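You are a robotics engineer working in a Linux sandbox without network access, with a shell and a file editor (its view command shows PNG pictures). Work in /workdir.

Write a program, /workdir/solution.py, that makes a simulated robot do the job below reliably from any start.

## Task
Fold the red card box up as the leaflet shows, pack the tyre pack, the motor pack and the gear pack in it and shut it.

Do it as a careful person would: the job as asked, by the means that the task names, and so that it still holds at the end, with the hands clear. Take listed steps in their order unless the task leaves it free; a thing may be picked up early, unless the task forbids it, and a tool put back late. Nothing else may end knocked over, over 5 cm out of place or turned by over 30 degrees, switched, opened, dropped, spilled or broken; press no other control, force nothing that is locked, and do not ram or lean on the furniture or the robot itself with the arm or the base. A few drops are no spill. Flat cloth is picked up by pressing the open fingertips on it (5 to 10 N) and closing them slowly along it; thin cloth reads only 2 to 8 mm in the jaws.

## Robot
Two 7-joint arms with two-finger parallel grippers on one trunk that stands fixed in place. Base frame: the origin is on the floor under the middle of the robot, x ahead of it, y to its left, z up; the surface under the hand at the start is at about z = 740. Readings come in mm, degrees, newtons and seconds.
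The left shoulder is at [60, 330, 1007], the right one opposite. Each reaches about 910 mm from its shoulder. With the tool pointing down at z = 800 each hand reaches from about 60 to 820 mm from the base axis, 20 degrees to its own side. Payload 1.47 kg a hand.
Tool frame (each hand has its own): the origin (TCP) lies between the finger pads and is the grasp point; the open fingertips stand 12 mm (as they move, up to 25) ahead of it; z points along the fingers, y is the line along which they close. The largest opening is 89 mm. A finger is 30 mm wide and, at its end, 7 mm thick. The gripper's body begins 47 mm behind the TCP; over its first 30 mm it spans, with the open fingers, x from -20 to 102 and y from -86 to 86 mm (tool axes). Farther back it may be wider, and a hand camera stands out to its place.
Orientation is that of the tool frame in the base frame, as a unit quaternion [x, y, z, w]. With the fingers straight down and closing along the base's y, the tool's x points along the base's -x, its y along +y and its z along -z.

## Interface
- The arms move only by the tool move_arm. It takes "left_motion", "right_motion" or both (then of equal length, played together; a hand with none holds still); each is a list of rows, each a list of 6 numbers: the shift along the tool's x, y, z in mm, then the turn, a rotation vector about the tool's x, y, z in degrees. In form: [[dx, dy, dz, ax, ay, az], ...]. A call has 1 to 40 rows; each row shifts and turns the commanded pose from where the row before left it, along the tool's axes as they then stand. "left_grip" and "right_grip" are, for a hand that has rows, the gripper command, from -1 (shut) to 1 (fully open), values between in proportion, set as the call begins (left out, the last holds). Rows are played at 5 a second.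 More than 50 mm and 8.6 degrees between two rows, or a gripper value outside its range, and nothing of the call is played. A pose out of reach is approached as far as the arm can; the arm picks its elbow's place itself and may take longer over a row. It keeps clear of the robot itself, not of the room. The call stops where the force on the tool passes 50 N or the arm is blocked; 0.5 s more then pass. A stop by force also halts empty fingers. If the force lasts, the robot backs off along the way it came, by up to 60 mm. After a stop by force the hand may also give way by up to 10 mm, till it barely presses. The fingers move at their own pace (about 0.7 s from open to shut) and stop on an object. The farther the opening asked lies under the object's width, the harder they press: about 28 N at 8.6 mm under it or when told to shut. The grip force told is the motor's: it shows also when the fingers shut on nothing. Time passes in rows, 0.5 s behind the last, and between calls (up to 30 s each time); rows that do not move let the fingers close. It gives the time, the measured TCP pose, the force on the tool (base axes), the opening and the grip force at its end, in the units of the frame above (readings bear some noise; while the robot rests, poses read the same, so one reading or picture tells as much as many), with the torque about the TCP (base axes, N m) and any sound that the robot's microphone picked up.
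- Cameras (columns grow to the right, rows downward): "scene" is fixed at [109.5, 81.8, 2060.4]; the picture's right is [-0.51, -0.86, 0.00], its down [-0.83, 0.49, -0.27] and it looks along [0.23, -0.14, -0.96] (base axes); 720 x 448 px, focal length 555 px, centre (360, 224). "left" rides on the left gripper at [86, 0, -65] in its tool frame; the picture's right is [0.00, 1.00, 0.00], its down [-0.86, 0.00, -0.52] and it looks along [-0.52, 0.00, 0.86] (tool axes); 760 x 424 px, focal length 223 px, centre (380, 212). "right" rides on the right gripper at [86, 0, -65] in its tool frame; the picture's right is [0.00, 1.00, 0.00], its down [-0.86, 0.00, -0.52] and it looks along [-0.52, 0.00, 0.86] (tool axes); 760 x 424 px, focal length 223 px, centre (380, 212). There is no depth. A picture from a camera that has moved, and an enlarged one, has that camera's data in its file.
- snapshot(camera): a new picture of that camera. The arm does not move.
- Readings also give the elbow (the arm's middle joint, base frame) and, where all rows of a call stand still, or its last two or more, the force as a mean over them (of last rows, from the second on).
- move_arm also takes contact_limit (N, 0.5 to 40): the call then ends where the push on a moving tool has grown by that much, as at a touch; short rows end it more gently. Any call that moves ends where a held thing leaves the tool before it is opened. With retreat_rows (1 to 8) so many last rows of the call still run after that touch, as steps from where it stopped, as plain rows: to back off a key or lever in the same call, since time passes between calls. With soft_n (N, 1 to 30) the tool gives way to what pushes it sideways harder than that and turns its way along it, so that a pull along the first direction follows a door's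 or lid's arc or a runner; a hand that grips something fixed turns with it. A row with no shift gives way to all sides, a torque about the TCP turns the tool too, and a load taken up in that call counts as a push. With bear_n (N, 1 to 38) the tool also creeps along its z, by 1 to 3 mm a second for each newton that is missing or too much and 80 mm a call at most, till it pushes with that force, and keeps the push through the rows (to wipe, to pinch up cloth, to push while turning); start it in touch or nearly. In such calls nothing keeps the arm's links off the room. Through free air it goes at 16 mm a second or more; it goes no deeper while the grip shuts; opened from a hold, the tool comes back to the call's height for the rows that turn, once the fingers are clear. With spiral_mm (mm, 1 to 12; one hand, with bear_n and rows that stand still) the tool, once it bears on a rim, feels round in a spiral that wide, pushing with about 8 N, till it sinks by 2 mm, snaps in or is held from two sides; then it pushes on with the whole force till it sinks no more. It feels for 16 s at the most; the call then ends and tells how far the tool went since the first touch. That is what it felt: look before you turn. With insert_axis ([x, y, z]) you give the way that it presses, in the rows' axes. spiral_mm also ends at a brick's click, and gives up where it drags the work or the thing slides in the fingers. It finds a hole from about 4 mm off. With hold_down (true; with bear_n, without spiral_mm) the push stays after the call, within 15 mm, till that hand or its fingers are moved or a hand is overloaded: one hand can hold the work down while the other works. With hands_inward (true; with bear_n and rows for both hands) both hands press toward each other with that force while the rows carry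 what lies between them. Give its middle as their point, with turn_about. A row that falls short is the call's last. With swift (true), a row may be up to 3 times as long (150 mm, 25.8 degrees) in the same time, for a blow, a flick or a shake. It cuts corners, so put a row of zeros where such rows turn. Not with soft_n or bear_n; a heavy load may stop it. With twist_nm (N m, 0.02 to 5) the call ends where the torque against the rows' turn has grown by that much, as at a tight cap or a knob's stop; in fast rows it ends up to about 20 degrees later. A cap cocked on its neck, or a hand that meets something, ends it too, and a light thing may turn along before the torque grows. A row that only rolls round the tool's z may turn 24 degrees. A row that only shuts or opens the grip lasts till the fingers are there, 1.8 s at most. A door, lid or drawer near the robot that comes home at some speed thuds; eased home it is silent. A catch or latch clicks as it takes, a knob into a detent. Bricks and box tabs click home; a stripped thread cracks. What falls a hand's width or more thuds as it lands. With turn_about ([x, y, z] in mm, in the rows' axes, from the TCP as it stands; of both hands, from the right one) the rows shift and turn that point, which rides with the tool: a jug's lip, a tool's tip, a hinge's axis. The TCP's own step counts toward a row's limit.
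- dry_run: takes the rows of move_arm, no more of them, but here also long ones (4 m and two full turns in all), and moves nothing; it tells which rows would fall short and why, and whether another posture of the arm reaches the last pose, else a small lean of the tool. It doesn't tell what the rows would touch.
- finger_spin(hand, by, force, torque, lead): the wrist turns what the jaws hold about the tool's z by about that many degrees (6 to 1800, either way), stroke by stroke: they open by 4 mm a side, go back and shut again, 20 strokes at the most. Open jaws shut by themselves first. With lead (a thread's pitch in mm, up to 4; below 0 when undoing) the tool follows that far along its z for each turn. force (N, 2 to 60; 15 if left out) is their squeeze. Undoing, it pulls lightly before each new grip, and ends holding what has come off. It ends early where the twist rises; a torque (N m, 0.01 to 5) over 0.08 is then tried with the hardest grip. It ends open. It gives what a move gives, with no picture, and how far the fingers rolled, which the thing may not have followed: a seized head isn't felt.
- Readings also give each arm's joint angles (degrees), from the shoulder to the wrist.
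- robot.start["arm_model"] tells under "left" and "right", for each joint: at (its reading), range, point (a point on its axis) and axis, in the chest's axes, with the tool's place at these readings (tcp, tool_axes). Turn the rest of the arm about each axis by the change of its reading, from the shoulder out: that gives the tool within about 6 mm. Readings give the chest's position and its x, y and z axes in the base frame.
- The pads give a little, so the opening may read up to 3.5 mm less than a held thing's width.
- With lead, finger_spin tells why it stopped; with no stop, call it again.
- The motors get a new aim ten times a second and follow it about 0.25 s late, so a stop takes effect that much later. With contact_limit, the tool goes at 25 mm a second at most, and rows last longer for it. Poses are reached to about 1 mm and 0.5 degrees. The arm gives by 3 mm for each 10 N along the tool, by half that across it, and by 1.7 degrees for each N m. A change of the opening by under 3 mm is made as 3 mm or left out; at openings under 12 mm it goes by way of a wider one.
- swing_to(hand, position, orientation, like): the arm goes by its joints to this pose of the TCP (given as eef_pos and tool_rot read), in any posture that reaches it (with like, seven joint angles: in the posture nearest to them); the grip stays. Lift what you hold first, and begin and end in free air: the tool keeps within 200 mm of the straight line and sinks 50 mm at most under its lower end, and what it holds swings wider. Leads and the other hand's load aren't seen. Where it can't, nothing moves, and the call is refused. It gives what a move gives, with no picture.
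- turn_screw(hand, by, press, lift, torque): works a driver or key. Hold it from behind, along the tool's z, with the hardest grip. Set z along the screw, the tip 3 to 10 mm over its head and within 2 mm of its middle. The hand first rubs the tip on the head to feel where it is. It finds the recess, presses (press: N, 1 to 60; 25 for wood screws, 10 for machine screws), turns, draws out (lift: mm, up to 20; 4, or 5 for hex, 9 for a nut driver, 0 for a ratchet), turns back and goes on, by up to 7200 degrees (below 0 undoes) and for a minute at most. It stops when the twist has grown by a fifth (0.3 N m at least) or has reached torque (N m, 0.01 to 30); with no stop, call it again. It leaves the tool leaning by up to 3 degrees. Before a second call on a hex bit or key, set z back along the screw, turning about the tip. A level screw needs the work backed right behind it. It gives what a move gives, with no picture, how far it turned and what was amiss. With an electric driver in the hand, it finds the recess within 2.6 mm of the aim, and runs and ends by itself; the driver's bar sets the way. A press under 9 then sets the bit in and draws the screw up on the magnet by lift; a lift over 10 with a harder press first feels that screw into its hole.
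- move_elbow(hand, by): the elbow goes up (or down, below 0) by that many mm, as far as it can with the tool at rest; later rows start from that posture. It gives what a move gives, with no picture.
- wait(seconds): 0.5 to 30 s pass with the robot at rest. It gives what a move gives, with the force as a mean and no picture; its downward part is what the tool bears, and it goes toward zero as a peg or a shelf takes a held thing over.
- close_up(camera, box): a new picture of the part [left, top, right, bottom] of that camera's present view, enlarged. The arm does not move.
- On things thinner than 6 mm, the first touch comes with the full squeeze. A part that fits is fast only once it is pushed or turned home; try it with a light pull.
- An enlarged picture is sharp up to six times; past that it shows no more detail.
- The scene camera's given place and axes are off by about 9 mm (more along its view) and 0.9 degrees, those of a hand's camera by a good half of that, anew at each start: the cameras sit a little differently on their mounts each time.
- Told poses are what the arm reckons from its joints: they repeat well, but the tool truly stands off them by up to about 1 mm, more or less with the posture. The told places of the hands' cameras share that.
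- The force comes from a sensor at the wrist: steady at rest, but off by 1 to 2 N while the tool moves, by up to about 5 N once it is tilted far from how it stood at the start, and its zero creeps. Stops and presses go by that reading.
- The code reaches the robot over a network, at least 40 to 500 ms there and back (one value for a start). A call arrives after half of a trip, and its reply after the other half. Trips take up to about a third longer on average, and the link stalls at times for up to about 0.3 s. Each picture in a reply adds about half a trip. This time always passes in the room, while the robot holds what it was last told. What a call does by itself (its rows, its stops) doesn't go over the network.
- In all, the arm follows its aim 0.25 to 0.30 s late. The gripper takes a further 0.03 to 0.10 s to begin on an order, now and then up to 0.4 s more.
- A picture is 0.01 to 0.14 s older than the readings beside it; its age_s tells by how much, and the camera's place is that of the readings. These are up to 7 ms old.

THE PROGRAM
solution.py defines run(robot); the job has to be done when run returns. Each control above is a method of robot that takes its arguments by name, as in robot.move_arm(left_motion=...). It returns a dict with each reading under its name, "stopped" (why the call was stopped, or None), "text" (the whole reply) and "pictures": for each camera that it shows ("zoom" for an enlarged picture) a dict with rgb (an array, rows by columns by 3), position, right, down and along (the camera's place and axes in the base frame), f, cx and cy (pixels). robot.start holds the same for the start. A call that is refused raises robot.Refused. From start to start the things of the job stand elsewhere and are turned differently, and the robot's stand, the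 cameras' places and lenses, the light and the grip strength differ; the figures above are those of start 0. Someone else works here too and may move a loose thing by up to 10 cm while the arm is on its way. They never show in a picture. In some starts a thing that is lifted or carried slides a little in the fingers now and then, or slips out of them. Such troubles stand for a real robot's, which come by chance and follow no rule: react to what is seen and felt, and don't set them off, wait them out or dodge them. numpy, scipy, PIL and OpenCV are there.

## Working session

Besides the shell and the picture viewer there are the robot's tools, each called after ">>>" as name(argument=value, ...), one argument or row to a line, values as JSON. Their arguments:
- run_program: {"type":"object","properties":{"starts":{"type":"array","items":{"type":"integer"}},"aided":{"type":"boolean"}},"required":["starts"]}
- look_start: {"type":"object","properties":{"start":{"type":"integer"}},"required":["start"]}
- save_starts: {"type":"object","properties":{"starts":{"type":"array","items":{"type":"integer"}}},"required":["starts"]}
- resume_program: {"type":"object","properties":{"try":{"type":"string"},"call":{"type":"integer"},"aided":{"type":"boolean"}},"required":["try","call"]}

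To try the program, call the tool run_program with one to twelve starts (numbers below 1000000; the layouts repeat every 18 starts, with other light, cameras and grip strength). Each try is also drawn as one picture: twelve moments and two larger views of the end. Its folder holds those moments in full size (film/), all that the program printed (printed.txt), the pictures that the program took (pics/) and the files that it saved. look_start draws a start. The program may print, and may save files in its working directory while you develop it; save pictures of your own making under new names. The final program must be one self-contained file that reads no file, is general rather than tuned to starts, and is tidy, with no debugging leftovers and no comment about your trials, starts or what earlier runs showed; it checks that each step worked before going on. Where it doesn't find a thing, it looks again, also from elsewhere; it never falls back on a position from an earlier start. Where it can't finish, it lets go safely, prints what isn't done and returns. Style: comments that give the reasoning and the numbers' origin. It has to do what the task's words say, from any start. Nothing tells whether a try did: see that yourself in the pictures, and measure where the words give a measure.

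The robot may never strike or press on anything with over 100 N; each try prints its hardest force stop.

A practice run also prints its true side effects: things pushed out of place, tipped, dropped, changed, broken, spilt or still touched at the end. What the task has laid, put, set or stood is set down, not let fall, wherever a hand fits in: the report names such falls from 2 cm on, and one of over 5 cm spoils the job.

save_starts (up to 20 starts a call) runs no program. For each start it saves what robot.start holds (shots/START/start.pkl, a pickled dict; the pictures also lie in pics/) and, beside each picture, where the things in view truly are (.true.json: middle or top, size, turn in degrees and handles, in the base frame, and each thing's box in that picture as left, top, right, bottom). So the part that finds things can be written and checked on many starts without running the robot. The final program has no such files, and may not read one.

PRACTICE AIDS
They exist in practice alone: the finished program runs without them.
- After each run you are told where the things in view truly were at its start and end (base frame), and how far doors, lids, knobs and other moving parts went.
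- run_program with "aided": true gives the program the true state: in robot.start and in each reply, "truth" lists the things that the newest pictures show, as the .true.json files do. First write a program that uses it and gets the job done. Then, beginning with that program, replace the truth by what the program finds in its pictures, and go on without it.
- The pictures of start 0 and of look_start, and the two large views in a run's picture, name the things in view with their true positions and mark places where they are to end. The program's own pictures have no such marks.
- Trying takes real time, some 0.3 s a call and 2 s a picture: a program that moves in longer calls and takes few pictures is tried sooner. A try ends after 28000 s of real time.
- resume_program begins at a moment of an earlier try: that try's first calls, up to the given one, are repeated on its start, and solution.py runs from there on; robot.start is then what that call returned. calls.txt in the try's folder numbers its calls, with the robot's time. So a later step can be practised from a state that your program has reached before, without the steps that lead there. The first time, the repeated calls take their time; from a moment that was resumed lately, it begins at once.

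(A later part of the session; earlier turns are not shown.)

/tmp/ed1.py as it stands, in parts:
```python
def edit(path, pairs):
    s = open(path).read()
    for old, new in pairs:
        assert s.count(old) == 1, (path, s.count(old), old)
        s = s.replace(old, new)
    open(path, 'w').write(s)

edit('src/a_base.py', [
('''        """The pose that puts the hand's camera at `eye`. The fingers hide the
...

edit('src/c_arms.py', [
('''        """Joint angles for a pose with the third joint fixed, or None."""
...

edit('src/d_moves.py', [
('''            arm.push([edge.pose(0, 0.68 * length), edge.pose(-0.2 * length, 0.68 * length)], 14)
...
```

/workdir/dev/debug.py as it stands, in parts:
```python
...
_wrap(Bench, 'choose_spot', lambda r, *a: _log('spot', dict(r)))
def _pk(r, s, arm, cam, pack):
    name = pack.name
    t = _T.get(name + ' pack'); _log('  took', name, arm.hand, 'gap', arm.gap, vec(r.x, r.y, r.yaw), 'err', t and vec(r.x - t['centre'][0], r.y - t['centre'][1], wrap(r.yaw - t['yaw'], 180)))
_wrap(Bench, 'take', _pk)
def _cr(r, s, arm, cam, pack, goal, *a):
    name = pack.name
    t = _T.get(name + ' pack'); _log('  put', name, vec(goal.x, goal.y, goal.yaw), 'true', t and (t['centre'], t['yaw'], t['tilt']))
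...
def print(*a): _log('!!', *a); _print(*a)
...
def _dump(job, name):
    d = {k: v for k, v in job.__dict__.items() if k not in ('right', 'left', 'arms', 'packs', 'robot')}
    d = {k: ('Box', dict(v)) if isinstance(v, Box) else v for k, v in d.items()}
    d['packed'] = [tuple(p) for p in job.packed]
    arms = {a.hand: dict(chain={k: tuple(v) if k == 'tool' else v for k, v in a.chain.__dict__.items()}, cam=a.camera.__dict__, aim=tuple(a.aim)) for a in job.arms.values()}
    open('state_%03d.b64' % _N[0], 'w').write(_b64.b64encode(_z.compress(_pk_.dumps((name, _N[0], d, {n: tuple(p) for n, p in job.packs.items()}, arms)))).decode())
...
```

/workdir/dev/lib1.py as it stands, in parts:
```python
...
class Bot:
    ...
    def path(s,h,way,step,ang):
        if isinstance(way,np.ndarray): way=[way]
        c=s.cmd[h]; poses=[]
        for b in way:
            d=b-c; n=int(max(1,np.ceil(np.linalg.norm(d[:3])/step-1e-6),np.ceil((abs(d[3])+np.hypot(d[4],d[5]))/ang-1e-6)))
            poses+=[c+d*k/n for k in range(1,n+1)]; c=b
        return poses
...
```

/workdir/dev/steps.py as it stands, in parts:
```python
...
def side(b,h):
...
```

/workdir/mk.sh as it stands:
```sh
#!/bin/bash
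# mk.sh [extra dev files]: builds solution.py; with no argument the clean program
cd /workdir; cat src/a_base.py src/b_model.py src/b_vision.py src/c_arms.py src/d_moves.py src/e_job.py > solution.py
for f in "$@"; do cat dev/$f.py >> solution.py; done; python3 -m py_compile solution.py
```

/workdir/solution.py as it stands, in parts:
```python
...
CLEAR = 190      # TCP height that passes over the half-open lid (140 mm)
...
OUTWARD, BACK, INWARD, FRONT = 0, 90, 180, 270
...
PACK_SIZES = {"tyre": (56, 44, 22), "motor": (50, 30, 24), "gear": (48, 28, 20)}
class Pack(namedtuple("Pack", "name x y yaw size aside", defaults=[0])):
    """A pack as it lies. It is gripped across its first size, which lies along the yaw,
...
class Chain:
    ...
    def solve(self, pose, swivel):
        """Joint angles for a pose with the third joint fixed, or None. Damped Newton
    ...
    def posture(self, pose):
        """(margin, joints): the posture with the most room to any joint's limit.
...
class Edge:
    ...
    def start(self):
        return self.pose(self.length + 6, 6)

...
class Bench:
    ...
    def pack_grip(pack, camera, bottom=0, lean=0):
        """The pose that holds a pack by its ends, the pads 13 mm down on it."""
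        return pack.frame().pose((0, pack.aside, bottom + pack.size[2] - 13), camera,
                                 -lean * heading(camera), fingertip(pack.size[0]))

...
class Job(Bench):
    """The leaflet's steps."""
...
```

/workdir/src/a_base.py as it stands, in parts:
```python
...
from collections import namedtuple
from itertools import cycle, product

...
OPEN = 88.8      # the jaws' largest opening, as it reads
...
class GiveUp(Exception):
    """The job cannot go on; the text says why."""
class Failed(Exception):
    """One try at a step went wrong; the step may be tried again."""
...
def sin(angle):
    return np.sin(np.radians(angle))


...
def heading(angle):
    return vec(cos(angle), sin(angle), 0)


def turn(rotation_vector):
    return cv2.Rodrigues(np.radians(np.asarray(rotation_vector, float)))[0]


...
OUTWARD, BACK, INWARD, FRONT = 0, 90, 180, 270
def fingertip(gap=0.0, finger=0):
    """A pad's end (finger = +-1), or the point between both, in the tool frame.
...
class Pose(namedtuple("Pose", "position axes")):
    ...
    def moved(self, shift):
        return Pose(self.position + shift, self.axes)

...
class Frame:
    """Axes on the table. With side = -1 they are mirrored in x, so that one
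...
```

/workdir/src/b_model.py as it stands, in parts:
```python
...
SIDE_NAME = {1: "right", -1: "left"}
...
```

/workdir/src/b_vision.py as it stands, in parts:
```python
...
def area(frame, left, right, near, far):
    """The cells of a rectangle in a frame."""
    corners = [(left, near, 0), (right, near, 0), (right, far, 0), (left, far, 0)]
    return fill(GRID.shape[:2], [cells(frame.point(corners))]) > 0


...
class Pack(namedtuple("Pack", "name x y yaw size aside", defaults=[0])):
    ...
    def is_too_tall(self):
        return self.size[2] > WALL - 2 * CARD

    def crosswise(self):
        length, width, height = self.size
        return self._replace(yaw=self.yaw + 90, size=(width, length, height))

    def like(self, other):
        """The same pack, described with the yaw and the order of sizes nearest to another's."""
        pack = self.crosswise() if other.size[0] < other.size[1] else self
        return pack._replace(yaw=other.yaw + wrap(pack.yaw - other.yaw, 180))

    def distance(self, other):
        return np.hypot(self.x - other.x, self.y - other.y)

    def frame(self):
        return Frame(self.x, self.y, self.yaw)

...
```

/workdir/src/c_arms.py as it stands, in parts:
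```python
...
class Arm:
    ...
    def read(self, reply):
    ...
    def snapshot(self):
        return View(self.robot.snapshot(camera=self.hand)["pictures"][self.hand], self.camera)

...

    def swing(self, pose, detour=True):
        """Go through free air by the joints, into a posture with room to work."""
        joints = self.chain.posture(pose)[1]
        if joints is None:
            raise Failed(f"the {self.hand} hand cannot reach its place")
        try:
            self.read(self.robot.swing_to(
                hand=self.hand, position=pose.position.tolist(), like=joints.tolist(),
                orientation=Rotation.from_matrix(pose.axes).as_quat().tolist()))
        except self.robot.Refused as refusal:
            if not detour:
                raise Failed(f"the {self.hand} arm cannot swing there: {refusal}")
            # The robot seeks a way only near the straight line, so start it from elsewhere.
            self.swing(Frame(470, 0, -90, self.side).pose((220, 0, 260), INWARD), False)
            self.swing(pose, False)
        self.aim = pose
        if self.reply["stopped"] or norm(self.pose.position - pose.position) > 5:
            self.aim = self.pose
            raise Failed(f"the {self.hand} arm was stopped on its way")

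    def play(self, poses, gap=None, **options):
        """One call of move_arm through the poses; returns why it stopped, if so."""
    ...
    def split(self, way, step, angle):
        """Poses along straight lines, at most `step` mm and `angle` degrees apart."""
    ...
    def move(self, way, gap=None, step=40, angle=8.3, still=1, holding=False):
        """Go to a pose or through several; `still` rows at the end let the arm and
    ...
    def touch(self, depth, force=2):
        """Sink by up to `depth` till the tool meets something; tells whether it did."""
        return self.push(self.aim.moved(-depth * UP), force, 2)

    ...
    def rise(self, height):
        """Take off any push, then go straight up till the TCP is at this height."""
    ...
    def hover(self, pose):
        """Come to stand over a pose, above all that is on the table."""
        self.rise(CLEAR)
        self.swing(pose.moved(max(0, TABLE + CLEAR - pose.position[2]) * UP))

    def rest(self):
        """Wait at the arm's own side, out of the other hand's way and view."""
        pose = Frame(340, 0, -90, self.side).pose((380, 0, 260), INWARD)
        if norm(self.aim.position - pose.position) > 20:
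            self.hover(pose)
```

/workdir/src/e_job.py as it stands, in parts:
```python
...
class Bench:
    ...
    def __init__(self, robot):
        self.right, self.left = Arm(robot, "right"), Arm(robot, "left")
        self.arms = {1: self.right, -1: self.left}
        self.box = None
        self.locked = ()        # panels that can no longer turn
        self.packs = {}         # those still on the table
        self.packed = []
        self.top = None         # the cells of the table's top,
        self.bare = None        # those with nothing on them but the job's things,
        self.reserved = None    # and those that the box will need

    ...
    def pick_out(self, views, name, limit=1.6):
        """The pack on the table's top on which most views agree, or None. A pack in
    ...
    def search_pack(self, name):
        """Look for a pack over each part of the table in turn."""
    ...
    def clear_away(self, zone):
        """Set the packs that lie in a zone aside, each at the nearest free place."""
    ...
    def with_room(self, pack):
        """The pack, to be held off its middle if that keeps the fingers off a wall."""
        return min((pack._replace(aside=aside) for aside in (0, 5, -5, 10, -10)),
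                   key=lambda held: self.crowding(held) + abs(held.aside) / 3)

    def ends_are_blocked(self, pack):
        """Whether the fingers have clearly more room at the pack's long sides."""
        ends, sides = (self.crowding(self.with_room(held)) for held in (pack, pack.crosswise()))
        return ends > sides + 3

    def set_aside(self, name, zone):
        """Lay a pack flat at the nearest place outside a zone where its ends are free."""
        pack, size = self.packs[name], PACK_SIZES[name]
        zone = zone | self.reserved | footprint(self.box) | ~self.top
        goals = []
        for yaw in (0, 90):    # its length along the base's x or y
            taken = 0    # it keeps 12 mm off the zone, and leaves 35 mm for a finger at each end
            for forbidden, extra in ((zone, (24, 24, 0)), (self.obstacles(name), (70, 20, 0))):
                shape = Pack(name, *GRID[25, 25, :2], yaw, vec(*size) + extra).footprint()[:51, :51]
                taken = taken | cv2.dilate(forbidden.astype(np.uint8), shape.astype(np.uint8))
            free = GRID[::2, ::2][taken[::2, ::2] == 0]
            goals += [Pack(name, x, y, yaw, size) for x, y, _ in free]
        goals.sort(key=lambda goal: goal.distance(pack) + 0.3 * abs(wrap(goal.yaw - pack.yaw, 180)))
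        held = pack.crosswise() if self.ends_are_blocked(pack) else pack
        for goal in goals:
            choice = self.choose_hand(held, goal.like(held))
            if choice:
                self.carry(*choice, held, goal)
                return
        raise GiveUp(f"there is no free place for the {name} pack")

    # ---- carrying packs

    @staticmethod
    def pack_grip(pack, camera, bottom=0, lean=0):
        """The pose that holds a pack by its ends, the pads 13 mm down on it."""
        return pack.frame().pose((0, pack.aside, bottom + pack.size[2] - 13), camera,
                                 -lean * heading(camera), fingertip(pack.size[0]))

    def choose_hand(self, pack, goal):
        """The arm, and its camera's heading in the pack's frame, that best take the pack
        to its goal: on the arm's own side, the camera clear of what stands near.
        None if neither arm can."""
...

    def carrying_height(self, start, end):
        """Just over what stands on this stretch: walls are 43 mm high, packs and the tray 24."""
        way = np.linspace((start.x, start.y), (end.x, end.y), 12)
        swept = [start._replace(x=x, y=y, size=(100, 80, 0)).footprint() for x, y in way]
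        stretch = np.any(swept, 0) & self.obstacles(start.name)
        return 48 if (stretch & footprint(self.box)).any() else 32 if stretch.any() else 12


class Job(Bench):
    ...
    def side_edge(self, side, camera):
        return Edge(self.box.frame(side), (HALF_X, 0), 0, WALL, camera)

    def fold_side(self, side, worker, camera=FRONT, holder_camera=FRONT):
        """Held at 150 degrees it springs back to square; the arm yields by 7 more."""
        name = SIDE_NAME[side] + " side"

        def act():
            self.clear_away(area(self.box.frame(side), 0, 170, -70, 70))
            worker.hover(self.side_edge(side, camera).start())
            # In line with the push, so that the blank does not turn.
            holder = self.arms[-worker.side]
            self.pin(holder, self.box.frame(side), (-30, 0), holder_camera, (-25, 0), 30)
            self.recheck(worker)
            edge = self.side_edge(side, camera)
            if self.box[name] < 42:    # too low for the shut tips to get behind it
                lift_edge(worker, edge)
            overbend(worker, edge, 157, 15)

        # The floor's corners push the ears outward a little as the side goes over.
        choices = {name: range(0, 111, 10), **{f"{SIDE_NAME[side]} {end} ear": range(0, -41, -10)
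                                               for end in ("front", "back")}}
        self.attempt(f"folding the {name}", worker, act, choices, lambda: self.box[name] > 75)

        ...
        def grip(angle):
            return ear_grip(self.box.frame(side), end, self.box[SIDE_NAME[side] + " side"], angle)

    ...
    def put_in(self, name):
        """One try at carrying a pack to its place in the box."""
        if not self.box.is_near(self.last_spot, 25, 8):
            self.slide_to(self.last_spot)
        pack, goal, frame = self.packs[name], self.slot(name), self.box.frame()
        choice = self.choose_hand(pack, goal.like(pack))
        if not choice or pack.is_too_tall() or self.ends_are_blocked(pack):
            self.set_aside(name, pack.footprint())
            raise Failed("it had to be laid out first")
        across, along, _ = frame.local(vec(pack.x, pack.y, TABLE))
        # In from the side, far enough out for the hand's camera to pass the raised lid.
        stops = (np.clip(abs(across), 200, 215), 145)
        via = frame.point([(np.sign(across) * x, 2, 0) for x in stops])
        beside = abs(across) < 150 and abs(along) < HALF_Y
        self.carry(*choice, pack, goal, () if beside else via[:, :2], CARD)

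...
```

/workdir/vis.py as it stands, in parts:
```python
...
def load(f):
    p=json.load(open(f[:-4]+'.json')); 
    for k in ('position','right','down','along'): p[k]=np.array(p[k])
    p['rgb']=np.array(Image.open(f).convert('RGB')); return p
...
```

```bash
cd /workdir; cat > dev/t16.py <<'E'
import sys, pickle; sys.path.insert(0,'.')
from solution import *
from multiprocessing import Pool
np.set_printoptions(precision=0, suppress=True, linewidth=200)
st=pickle.load(open('shots/9/start.pkl','rb'))
class R: start=st
b=Job(R)
def one(x,y,yaw,lean): return max(min(b.right.chain.posture(b.pack_grip(Pack('tyre',x,y,yaw,PACK_SIZES['tyre']),cam,h,lean))[0] for h in (0,CLEAR)) for cam in (BACK,FRONT))
for lean in (10,20,30):
  for yaw in (0,30,45,60,90,120,135,150):
    print(lean,yaw,[int(max(-99,one(x,y,yaw,lean))) for x,y in ((250,-330),(280,-330),(310,-330),(250,-250),(280,-250),(230,-180))])
for yaw,lean in ((0,15),(45,20),(90,20)):
  for cam in (BACK,FRONT):
    for h in (0,50,CLEAR):
      pose=b.pack_grip(Pack('tyre',280,-330,yaw,PACK_SIZES['tyre']),cam,h,lean)
      print(yaw,lean,cam,h,[b.right.chain.solve(pose,s) for s in (0,40,-40)])
E
time python3 dev/t16.py
```

```text
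10 0 [-99, 4, 9, 4, 9, 10]
10 30 [2, 7, 13, 2, 7, 6]
10 45 [3, 9, 14, 4, 9, 5]
10 60 [4, 10, 15, 5, 11, 7]
10 90 [4, 7, 2, 8, 12, 10]
10 120 [4, 10, 15, 7, 11, 10]
10 135 [3, 9, 14, 8, 12, 8]
10 150 [2, 7, 13, 7, 12, 11]
20 0 [2, 7, 12, 10, 14, 17]
20 30 [8, 14, 19, 6, 12, 11]
20 45 [11, 15, 17, 10, 15, 9]
20 60 [12, 13, 9, 13, 18, 13]
20 90 [2, -1, 9, 11, 5, 16]
20 120 [12, 13, 9, 3, 8, 2]
20 135 [11, 15, 17, 11, 8, 4]
20 150 [8, 14, 19, 14, 17, 6]
30 0 [7, 12, 17, 16, 19, 11]
30 30 [14, 15, 16, 12, 18, 17]
30 45 [11, 10, 13, 16, 17, 14]
30 60 [4, 5, 9, 13, 12, 19]
30 90 [-4, -3, 0, 2, 4, 9]
30 120 [4, 5, 9, -2, 1, 0]
30 135 [11, 10, 13, 2, 5, 0]
30 150 [14, 15, 16, 7, 9, 2]
0 15 90 0 [array([  -9.,  -20.,    0.,  176.,   30.,   30., -126.]), array([ -43.,  -24.,   40.,  173.,   52.,   39., -141.]), array([  19.,  -25.,  -40.,  177.,   -3.,   27., -105.])]
0 15 90 50 [array([ -13.,  -35.,    0.,  174.,   21.,   46., -118.]), array([ -48.,  -42.,   40.,  172.,   48.,   59., -138.]), array([ 17., -42., -40., 175., -16.,  45., -93.])]
0 15 90 190 [array([ -17.,  -51.,    0.,  158.,   15.,   78., -110.]), array([ -79.,  -73.,   40.,  153.,   45.,  107., -150.]), array([ 36., -69., -40., 158., -23.,  81., -70.])]
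0 15 270 0 [array([  9., -20.,   0., 176., -30.,  30., 126.]), array([-19., -25.,  40., 177.,   3.,  27., 105.]), array([ 43., -24., -40., 173., -52.,  39., 141.])]
0 15 270 50 [array([ 13., -35.,   0., 174., -21.,  46., 118.]), array([-17., -42.,  40., 175.,  16.,  45.,  93.]), array([ 48., -42., -40., 172., -48.,  59., 138.])]
0 15 270 190 [array([ 16., -51.,   0., 158., -15.,  78., 110.]), array([-36., -69.,  40., 158.,  23.,  81.,  70.]), array([ 79., -73., -40., 153., -45., 107., 150.])]
45 20 90 0 [array([ -10.,   -9.,    0.,  164.,   17.,   42., -159.]), array([ -47.,  -11.,   40.,  163.,   27.,   45., -166.]), array([  28.,  -11.,  -40.,  164.,    6.,   41., -151.])]
45 20 90 50 [array([ -11.,  -20.,    0.,  162.,   14.,   55., -155.]), array([ -49.,  -25.,   40.,  161.,   30.,   60., -169.]), array([  26.,  -25.,  -40.,  163.,   -5.,   54., -140.])]
45 20 90 190 [array([ -13.,  -35.,    0.,  148.,   11.,   84., -150.]), array([ -63.,  -48.,   40.,  146.,   31.,   96., -177.]), array([  36.,  -48.,  -40.,  148.,  -12.,   85., -123.])]
45 20 270 0 [array([   2.,  -29.,    0., -174.,  -56.,   17.,  100.]), array([  -8.,  -34.,   40., -171.,    8.,   12.,   66.]), array([  34.,  -34.,  -40., -177.,  -80.,   34.,  113.])]
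45 20 270 50 [array([  14.,  -56.,    0., -173.,  -26.,   41.,   78.]), array([  -0.,  -61.,   40., -172.,   24.,   41.,   52.]), array([  41.,  -63.,  -40., -176.,  -64.,   61.,  100.])]
45 20 270 190 [array([ 20., -70.,   0., 169., -19.,  74.,  69.]), array([-37., -93.,  40., 167.,  35.,  84.,  17.]), None]
90 20 90 0 [array([  -0.,   -6.,    0.,  160.,   -0.,   45., -180.]), array([-39.,  -7.,  40., 160.,   7.,  46., 175.]), array([  39.,   -7.,  -40.,  160.,   -7.,   46., -175.])]
90 20 90 50 [array([  -0.,  -16.,    0.,  158.,   -0.,   57., -180.]), array([-38., -20.,  40., 158.,  14.,  59., 168.]), array([  38.,  -20.,  -40.,  158.,  -14.,   59., -168.])]
90 20 90 190 [array([  -0.,  -31.,    0.,  145.,   -0.,   86., -180.]), array([-48., -41.,  40., 144.,  18.,  91., 156.]), array([  48.,  -41.,  -40.,  144.,  -18.,   91., -156.])]
90 20 270 0 [array([  -0.,  -33.,    0., -164.,    0.,   -3.,   -0.]), array([  -2.,  -23.,   40., -178.,  109.,    2.,  -70.]), array([   1.,  -23.,  -40., -178., -109.,    2.,   70.])]
90 20 270 50 [array([  -0.,  -90.,    0., -162.,    0.,   51.,   -0.]), array([  -1.,  -87.,   40., -163.,   47.,   55.,  -14.]), array([   1.,  -87.,  -40., -163.,  -47.,   55.,   14.])]
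90 20 270 190 [array([ -0., -84.,   0., 174.,   0.,  70.,  -0.]), None, None]
real	0m5.793s
user	0m5.916s
sys	0m0.036s
```

```bash
cd /workdir; cat > dev/t16.py <<'E'
import sys, pickle; sys.path.insert(0,'.')
from solution import *
np.set_printoptions(precision=0, suppress=True, linewidth=200)
st=pickle.load(open('shots/9/start.pkl','rb'))
class R: start=st
b=Job(R)
def one(x,y,yaw,leans): return max(min(b.right.chain.posture(b.pack_grip(Pack('tyre',x,y,yaw,PACK_SIZES['tyre']),cam,h,lean))[0] for h in (0,CLEAR)) for cam in (BACK,FRONT) for lean in leans)
for leans in ((0,15,-15),(0,18,-18,30)):
  for yaw in (0,30,45,60,90,120,135,150):
    print(leans,yaw,[int(max(-99,one(x,y,yaw,leans))) for x,y in ((250,-330),(280,-330),(310,-330),(250,-250),(280,-250),(230,-180),(740,-330),(720,-150))])
E
time python3 dev/t16.py; python3 - <<'E'
import json,glob
for i in range(18):
    t=json.load(open(glob.glob(f'/workdir/shots/{i}/pics/*scene.true.json')[0])) if glob.glob(f'/workdir/shots/{i}/pics/*scene.true.json') else None
    if t is None: print(i, glob.glob(f'/workdir/shots/{i}/*')); break
    L=t if isinstance(t,list) else t.get('things') or t
    print(i,[(o['name'][:4],[round(v) for v in o['centre'][:2]],round(o['yaw'])) for o in L if 'pack' in o['name'] or 'tray' in o['name']])
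E
```

```text
(0, 15, -15) 0 [0, 5, 11, 7, 11, 13, 25, 25]
(0, 15, -15) 30 [5, 10, 16, 4, 10, 8, 25, 25]
(0, 15, -15) 45 [7, 13, 18, 6, 12, 7, 25, 25]
(0, 15, -15) 60 [8, 14, 20, 9, 15, 10, 25, 25]
(0, 15, -15) 90 [10, 16, 21, 12, 18, 14, 25, 25]
(0, 15, -15) 120 [8, 14, 20, 13, 18, 17, 25, 25]
(0, 15, -15) 135 [7, 13, 18, 12, 17, 17, 25, 25]
(0, 15, -15) 150 [5, 10, 16, 11, 16, 16, 25, 25]
(0, 18, -18, 30) 0 [7, 12, 17, 16, 19, 16, 25, 25]
(0, 18, -18, 30) 30 [14, 15, 18, 12, 18, 17, 25, 25]
(0, 18, -18, 30) 45 [11, 15, 21, 16, 17, 14, 25, 25]
(0, 18, -18, 30) 60 [11, 17, 23, 13, 17, 19, 25, 25]
(0, 18, -18, 30) 90 [13, 18, 24, 15, 20, 17, 25, 25]
(0, 18, -18, 30) 120 [11, 17, 23, 16, 21, 19, 25, 25]
(0, 18, -18, 30) 135 [11, 15, 21, 15, 20, 20, 25, 25]
(0, 18, -18, 30) 150 [14, 15, 18, 13, 18, 19, 25, 25]
0 [('tyre', [473, -309], -81), ('moto', [499, 174], -132), ('gear', [355, 156], 137), ('scra', [520, 300], -93)]
1 [('tyre', [447, -247], -96), ('moto', [497, 215], 42), ('gear', [674, 125], 139), ('scra', [520, 400], -93)]
2 [('tyre', [430, -174], -137), ('moto', [514, 294], 91), ('gear', [280, 208], -172), ('scra', [420, 400], -93)]
3 [('tyre', [437, -171], -48), ('moto', [554, 227], 178), ('gear', [640, 161], 169)]
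4 [('tyre', [283, -54], 31), ('moto', [515, 347], 86), ('gear', [575, 270], -158), ('scra', [420, 450], -93)]
5 [('tyre', [435, -186], -72), ('moto', [506, 319], 82), ('gear', [587, 300], -127), ('scra', [520, 450], -93)]
6 [('tyre', [568, -179], -24), ('moto', [513, 220], 177), ('gear', [343, 244], 146), ('scra', [520, 450], -93)]
7 [('tyre', [357, -141], -137), ('moto', [537, 322], -60), ('gear', [504, 233], -33), ('scra', [520, 450], -93)]
8 [('tyre', [505, -242], -58), ('moto', [643, 191], 15), ('gear', [459, 254], -8), ('scra', [570, 400], -93)]
9 [('tyre', [282, -302], -93), ('moto', [270, 148], 17), ('gear', [612, 160], 124), ('scra', [420, 350], -93)]
10 [('tyre', [330, -156], 8), ('moto', [408, 244], 59), ('gear', [531, 231], 157), ('scra', [420, 400], -93)]
11 [('tyre', [387, -100], 141), ('moto', [476, 269], -117), ('gear', [412, 325], 105)]
12 [('tyre', [393, -196], -173), ('moto', [335, 266], 13), ('gear', [371, 335], -58), ('scra', [420, 450], -93)]
13 [('tyre', [414, -232], 48), ('moto', [486, 281], -145), ('gear', [557, 237], 17), ('scra', [470, 400], -93)]
14 [('tyre', [427, -243], -99), ('moto', [312, 118], 168), ('gear', [399, 260], 99), ('scra', [470, 400], -93)]
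15 [('tyre', [466, -50], 159), ('moto', [707, 341], 97), ('gear', [558, 383], -94), ('scra', [520, 500], -93)]
16 [('tyre', [380, -249], 63), ('moto', [496, 251], 92), ('gear', [331, 227], 88), ('scra', [420, 350], -93)]
17 [('tyre', [376, -281], -95), ('moto', [420, 146], -23), ('gear', [509, 209], 57)]
real	0m18.724s
user	0m18.832s
sys	0m0.056s
```

```bash
cd /workdir; cat > /tmp/ed4.py <<'E'
exec(open('/tmp/ed1.py').read().split("edit('src/a_base.py'")[0])
edit('src/c_arms.py', [
('    def swing(self, pose, detour=True):','    def swing(self, pose):'),
('''            if not detour:
                raise Failed(f"the {self.hand} arm cannot swing there: {refusal}")
            # The robot seeks a way only near the straight line, so start it from elsewhere.
            self.swing(Frame(470, 0, -90, self.side).pose((220, 0, 260), INWARD), False)
            self.swing(pose, False)
''','''            raise Failed(f"the {self.hand} arm cannot swing there: {refusal}")
'''),
])
s=open('src/d_moves.py').read().rstrip('\n')
s+='''


class Hold(namedtuple("Hold", "arm camera lean")):
    """A way to hold a pack: the arm, its camera's heading in the pack's frame, and how
    far its wrist leans away from the camera's side."""

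    def pose(self, pack, bottom=0, tilt=0):
        """The pose with the pads 13 mm down on the pack's ends."""
        lean = -(self.lean + tilt) * heading(self.camera)
        point = (0, pack.aside, bottom + pack.size[2] - 13)
        return pack.frame().pose(point, self.camera, lean, fingertip(pack.size[0]))

    def has(self, pack):
        return abs(self.arm.gap - pack.size[0] + 1.5) < 4    # the pads give by up to 3.5 mm

'''
open('src/d_moves.py','w').write(s)
s=open('src/e_job.py').read()
a=s.index("    @staticmethod\n    def pack_grip"); b=s.index("    def carrying_height")
new='''    def choose_hold(self, pack, goal):
        """The hold that best takes the pack to its goal, or None: by the arm on whose side
        it lies, the camera clear of what stands near, and not one that has failed before.
        Close to its own base an arm runs out of elbow; a lean of 15 degrees gives it back
        some 12, and still keeps the gripper's body over the box's walls."""
        options, blocked = {}, self.blocked()
        for hold in starmap(Hold, product(self.arms.values(), (BACK, FRONT), (0, 15, -15))):
            postures = [hold.arm.chain.posture(hold.pose(place, height))
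                        for place, height in product((pack, goal), (0, CLEAR))]
            margin = min(margin for margin, _ in postures)
            # The wrist has to get there by the short way round.
            if margin > 4 and np.ptp([joints[6] for _, joints in postures]) < 170:
                under_camera = [area(place.frame(), -45, 45, 0, 110 * sin(hold.camera))
                                for place in (pack, goal)]
                options[hold] = (margin - 20 * (margin < 8) - abs(hold.lean)
                                 - 0.1 * hold.arm.side * (pack.y + goal.y)
                                 - 0.1 * np.sum(under_camera & blocked)
                                 - 12 * self.failures.count((pack.name, hold)))
        return max(options, key=options.get, default=None)

    def take(self, hold, pack):
        """Look at the pack from close by and take it; returns it as seen."""
        arm, name, span = hold.arm, pack.name, pack.size[0]
        self.arms[-arm.side].rest()
        arm.hover(hold.pose(pack))
        arm.grip(OPEN)
        views = [arm.snapshot()]
        seen = self.pick_out(views, name)
        if not seen:    # gloss can wash a pack out, but only from within some 15 degrees
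            arm.move(arm.aim.moved(-100 * pack.frame().axes @ heading(hold.camera)))
            views.append(arm.snapshot())
            # One that leans on a wall fits neither of its shapes well.
            seen = self.pick_out(views, name) or self.pick_out(views, name, 3)
        self.packs[name] = seen or self.search_pack(name)
        if not seen or seen.distance(pack) > 20:
            raise Failed("it is not where it was")
        pack = self.with_room(seen.like(pack))
        arm.move([hold.pose(pack, 140), hold.pose(pack, 45)], gap=span + 20, still=2)
        touched = arm.touch(45, 4)    # by feel, in case it has been moved since the look
        if not touched:
            arm.grip(span - 10)       # the full squeeze comes at 8.6 mm under its length
        if touched or not hold.has(pack):
            arm.grip(span + 20)
            raise Failed("the fingers missed it")
        return pack

    def carry(self, hold, pack, goal, via=(), floor=0):
        """Carry a pack to its goal, low in case it slips, and set it down by touch."""
        self.failures.append((pack.name, hold))    # till it has worked
        arm, pack = hold.arm, self.take(hold, pack)
        yaw, way = goal.like(pack).yaw, []
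        for x, y in [*via, (goal.x, goal.y)]:
            start, pack = pack, pack._replace(x=x, y=y, yaw=yaw)
            height = self.carrying_height(start, pack)
            way += [hold.pose(start, height), hold.pose(pack, height)]
        # One on its side tips over from 27 degrees on, and then sinks by 13 mm.
        tilt = 40 if pack.is_too_tall() and pack.size[0] > pack.size[1] else 0
        way.append(hold.pose(pack, floor + 14, tilt))
        carried = all(not arm.play(arm.split(pose, 25, 8)) and hold.has(pack) for pose in way)
        if hold.has(pack):
            arm.play([arm.aim] * 2)    # come to rest, so that the touch is felt
            arm.touch(arm.aim.position[2] - hold.pose(pack, floor - 4, tilt).position[2], 3)
        arm.grip(pack.size[0] + 6)
        arm.rise(CLEAR)
        x, y, _ = arm.aim.position + 20 * arm.aim.axes[:, 2]
        self.packs[pack.name] = goal._replace(x=x, y=y)
        if not carried:
            raise Failed("it slipped out of the fingers")
        self.failures.pop()

'''
s=s[:a]+new+s[b:]
open('src/e_job.py','w').write(s)
edit('src/e_job.py', [
('''        held = pack.crosswise() if self.ends_are_blocked(pack) else pack
        for goal in goals:
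            choice = self.choose_hand(held, goal.like(held))
            if choice:
                self.carry(*choice, held, goal)
                return
        raise GiveUp(f"there is no free place for the {name} pack")
''','''        ways = [pack.crosswise()] if self.ends_are_blocked(pack) else [pack, pack.crosswise()]
        for held in ways:
            for goal in goals if self.choose_hold(held, held) else ():
                hold = self.choose_hold(held, goal.like(held))
                if hold:
                    self.carry(hold, held, goal)
                    hold.arm.rest()
                    return
        raise GiveUp(f"no hand can take the {name} pack to a free place")
'''),
('''        choice = self.choose_hand(pack, goal.like(pack))
        if not choice or''','''        hold = self.choose_hold(pack, goal.like(pack))
        if not hold or'''),
('self.carry(*choice, pack, goal, ()','self.carry(hold, pack, goal, ()'),
('''        self.packed = []
''','''        self.packed = []
        self.failures = []      # (a pack's name, the hold) for each try that went wrong
'''),
('''            worker.hover(self.side_edge(side, camera).start())
            # In line with the push, so that the blank does not turn.
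            holder = self.arms[-worker.side]
''','''            holder.rest()
            worker.hover(self.side_edge(side, camera).start())
            # In line with the push, so that the blank does not turn.
'''),
('''        name = SIDE_NAME[side] + " side"

        def act():
            self.clear_away(area(self.box.frame(side), 0''','''        name, holder = SIDE_NAME[side] + " side", self.arms[-worker.side]

        def act():
            self.clear_away(area(self.box.frame(side), 0'''),
])
edit('src/a_base.py',[('from itertools import cycle, product','from itertools import cycle, product, starmap')])
edit('dev/debug.py',[
('def _pk(r, s, arm, cam, pack):\n    name = pack.name','def _pk(r, s, hold, pack):\n    name = pack.name; arm = hold.arm'),
("name, arm.hand, 'gap'","name, arm.hand, hold[1:], 'gap'"),
('def _cr(r, s, arm, cam, pack, goal, *a)','def _cr(r, s, hold, pack, goal, *a)'),
("'packs', 'robot')","'packs', 'robot', 'failures')"),
])
E
python3 /tmp/ed4.py; ./mk.sh debug; grep -n "pack_grip\|choose_hand\|self.holds" src/*; awk 'length>100{print FILENAME":"FNR": "$0}' src/*.py; tail -c 200 src/d_moves.py | cat -A | tail -4; head -3 src/e_job.py | cat -A
```

```text
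$
    def has(self, pack):$
        return abs(self.arm.gap - pack.size[0] + 1.5) < 4    # the pads give by up to 3.5 mm$
$
# ------------------------------------------------------------------- the job$
$
class Bench:$
```

```bash
cd /workdir; printf '\n' >> src/d_moves.py; ./mk.sh debug; grep -n -B3 "^# ---" solution.py | grep -A3 -B1 "3.5 mm"
```

```text
--
971-        return abs(self.arm.gap - pack.size[0] + 1.5) < 4    # the pads give by up to 3.5 mm
972-
973-
974:# ------------------------------------------------------------------- the job
```

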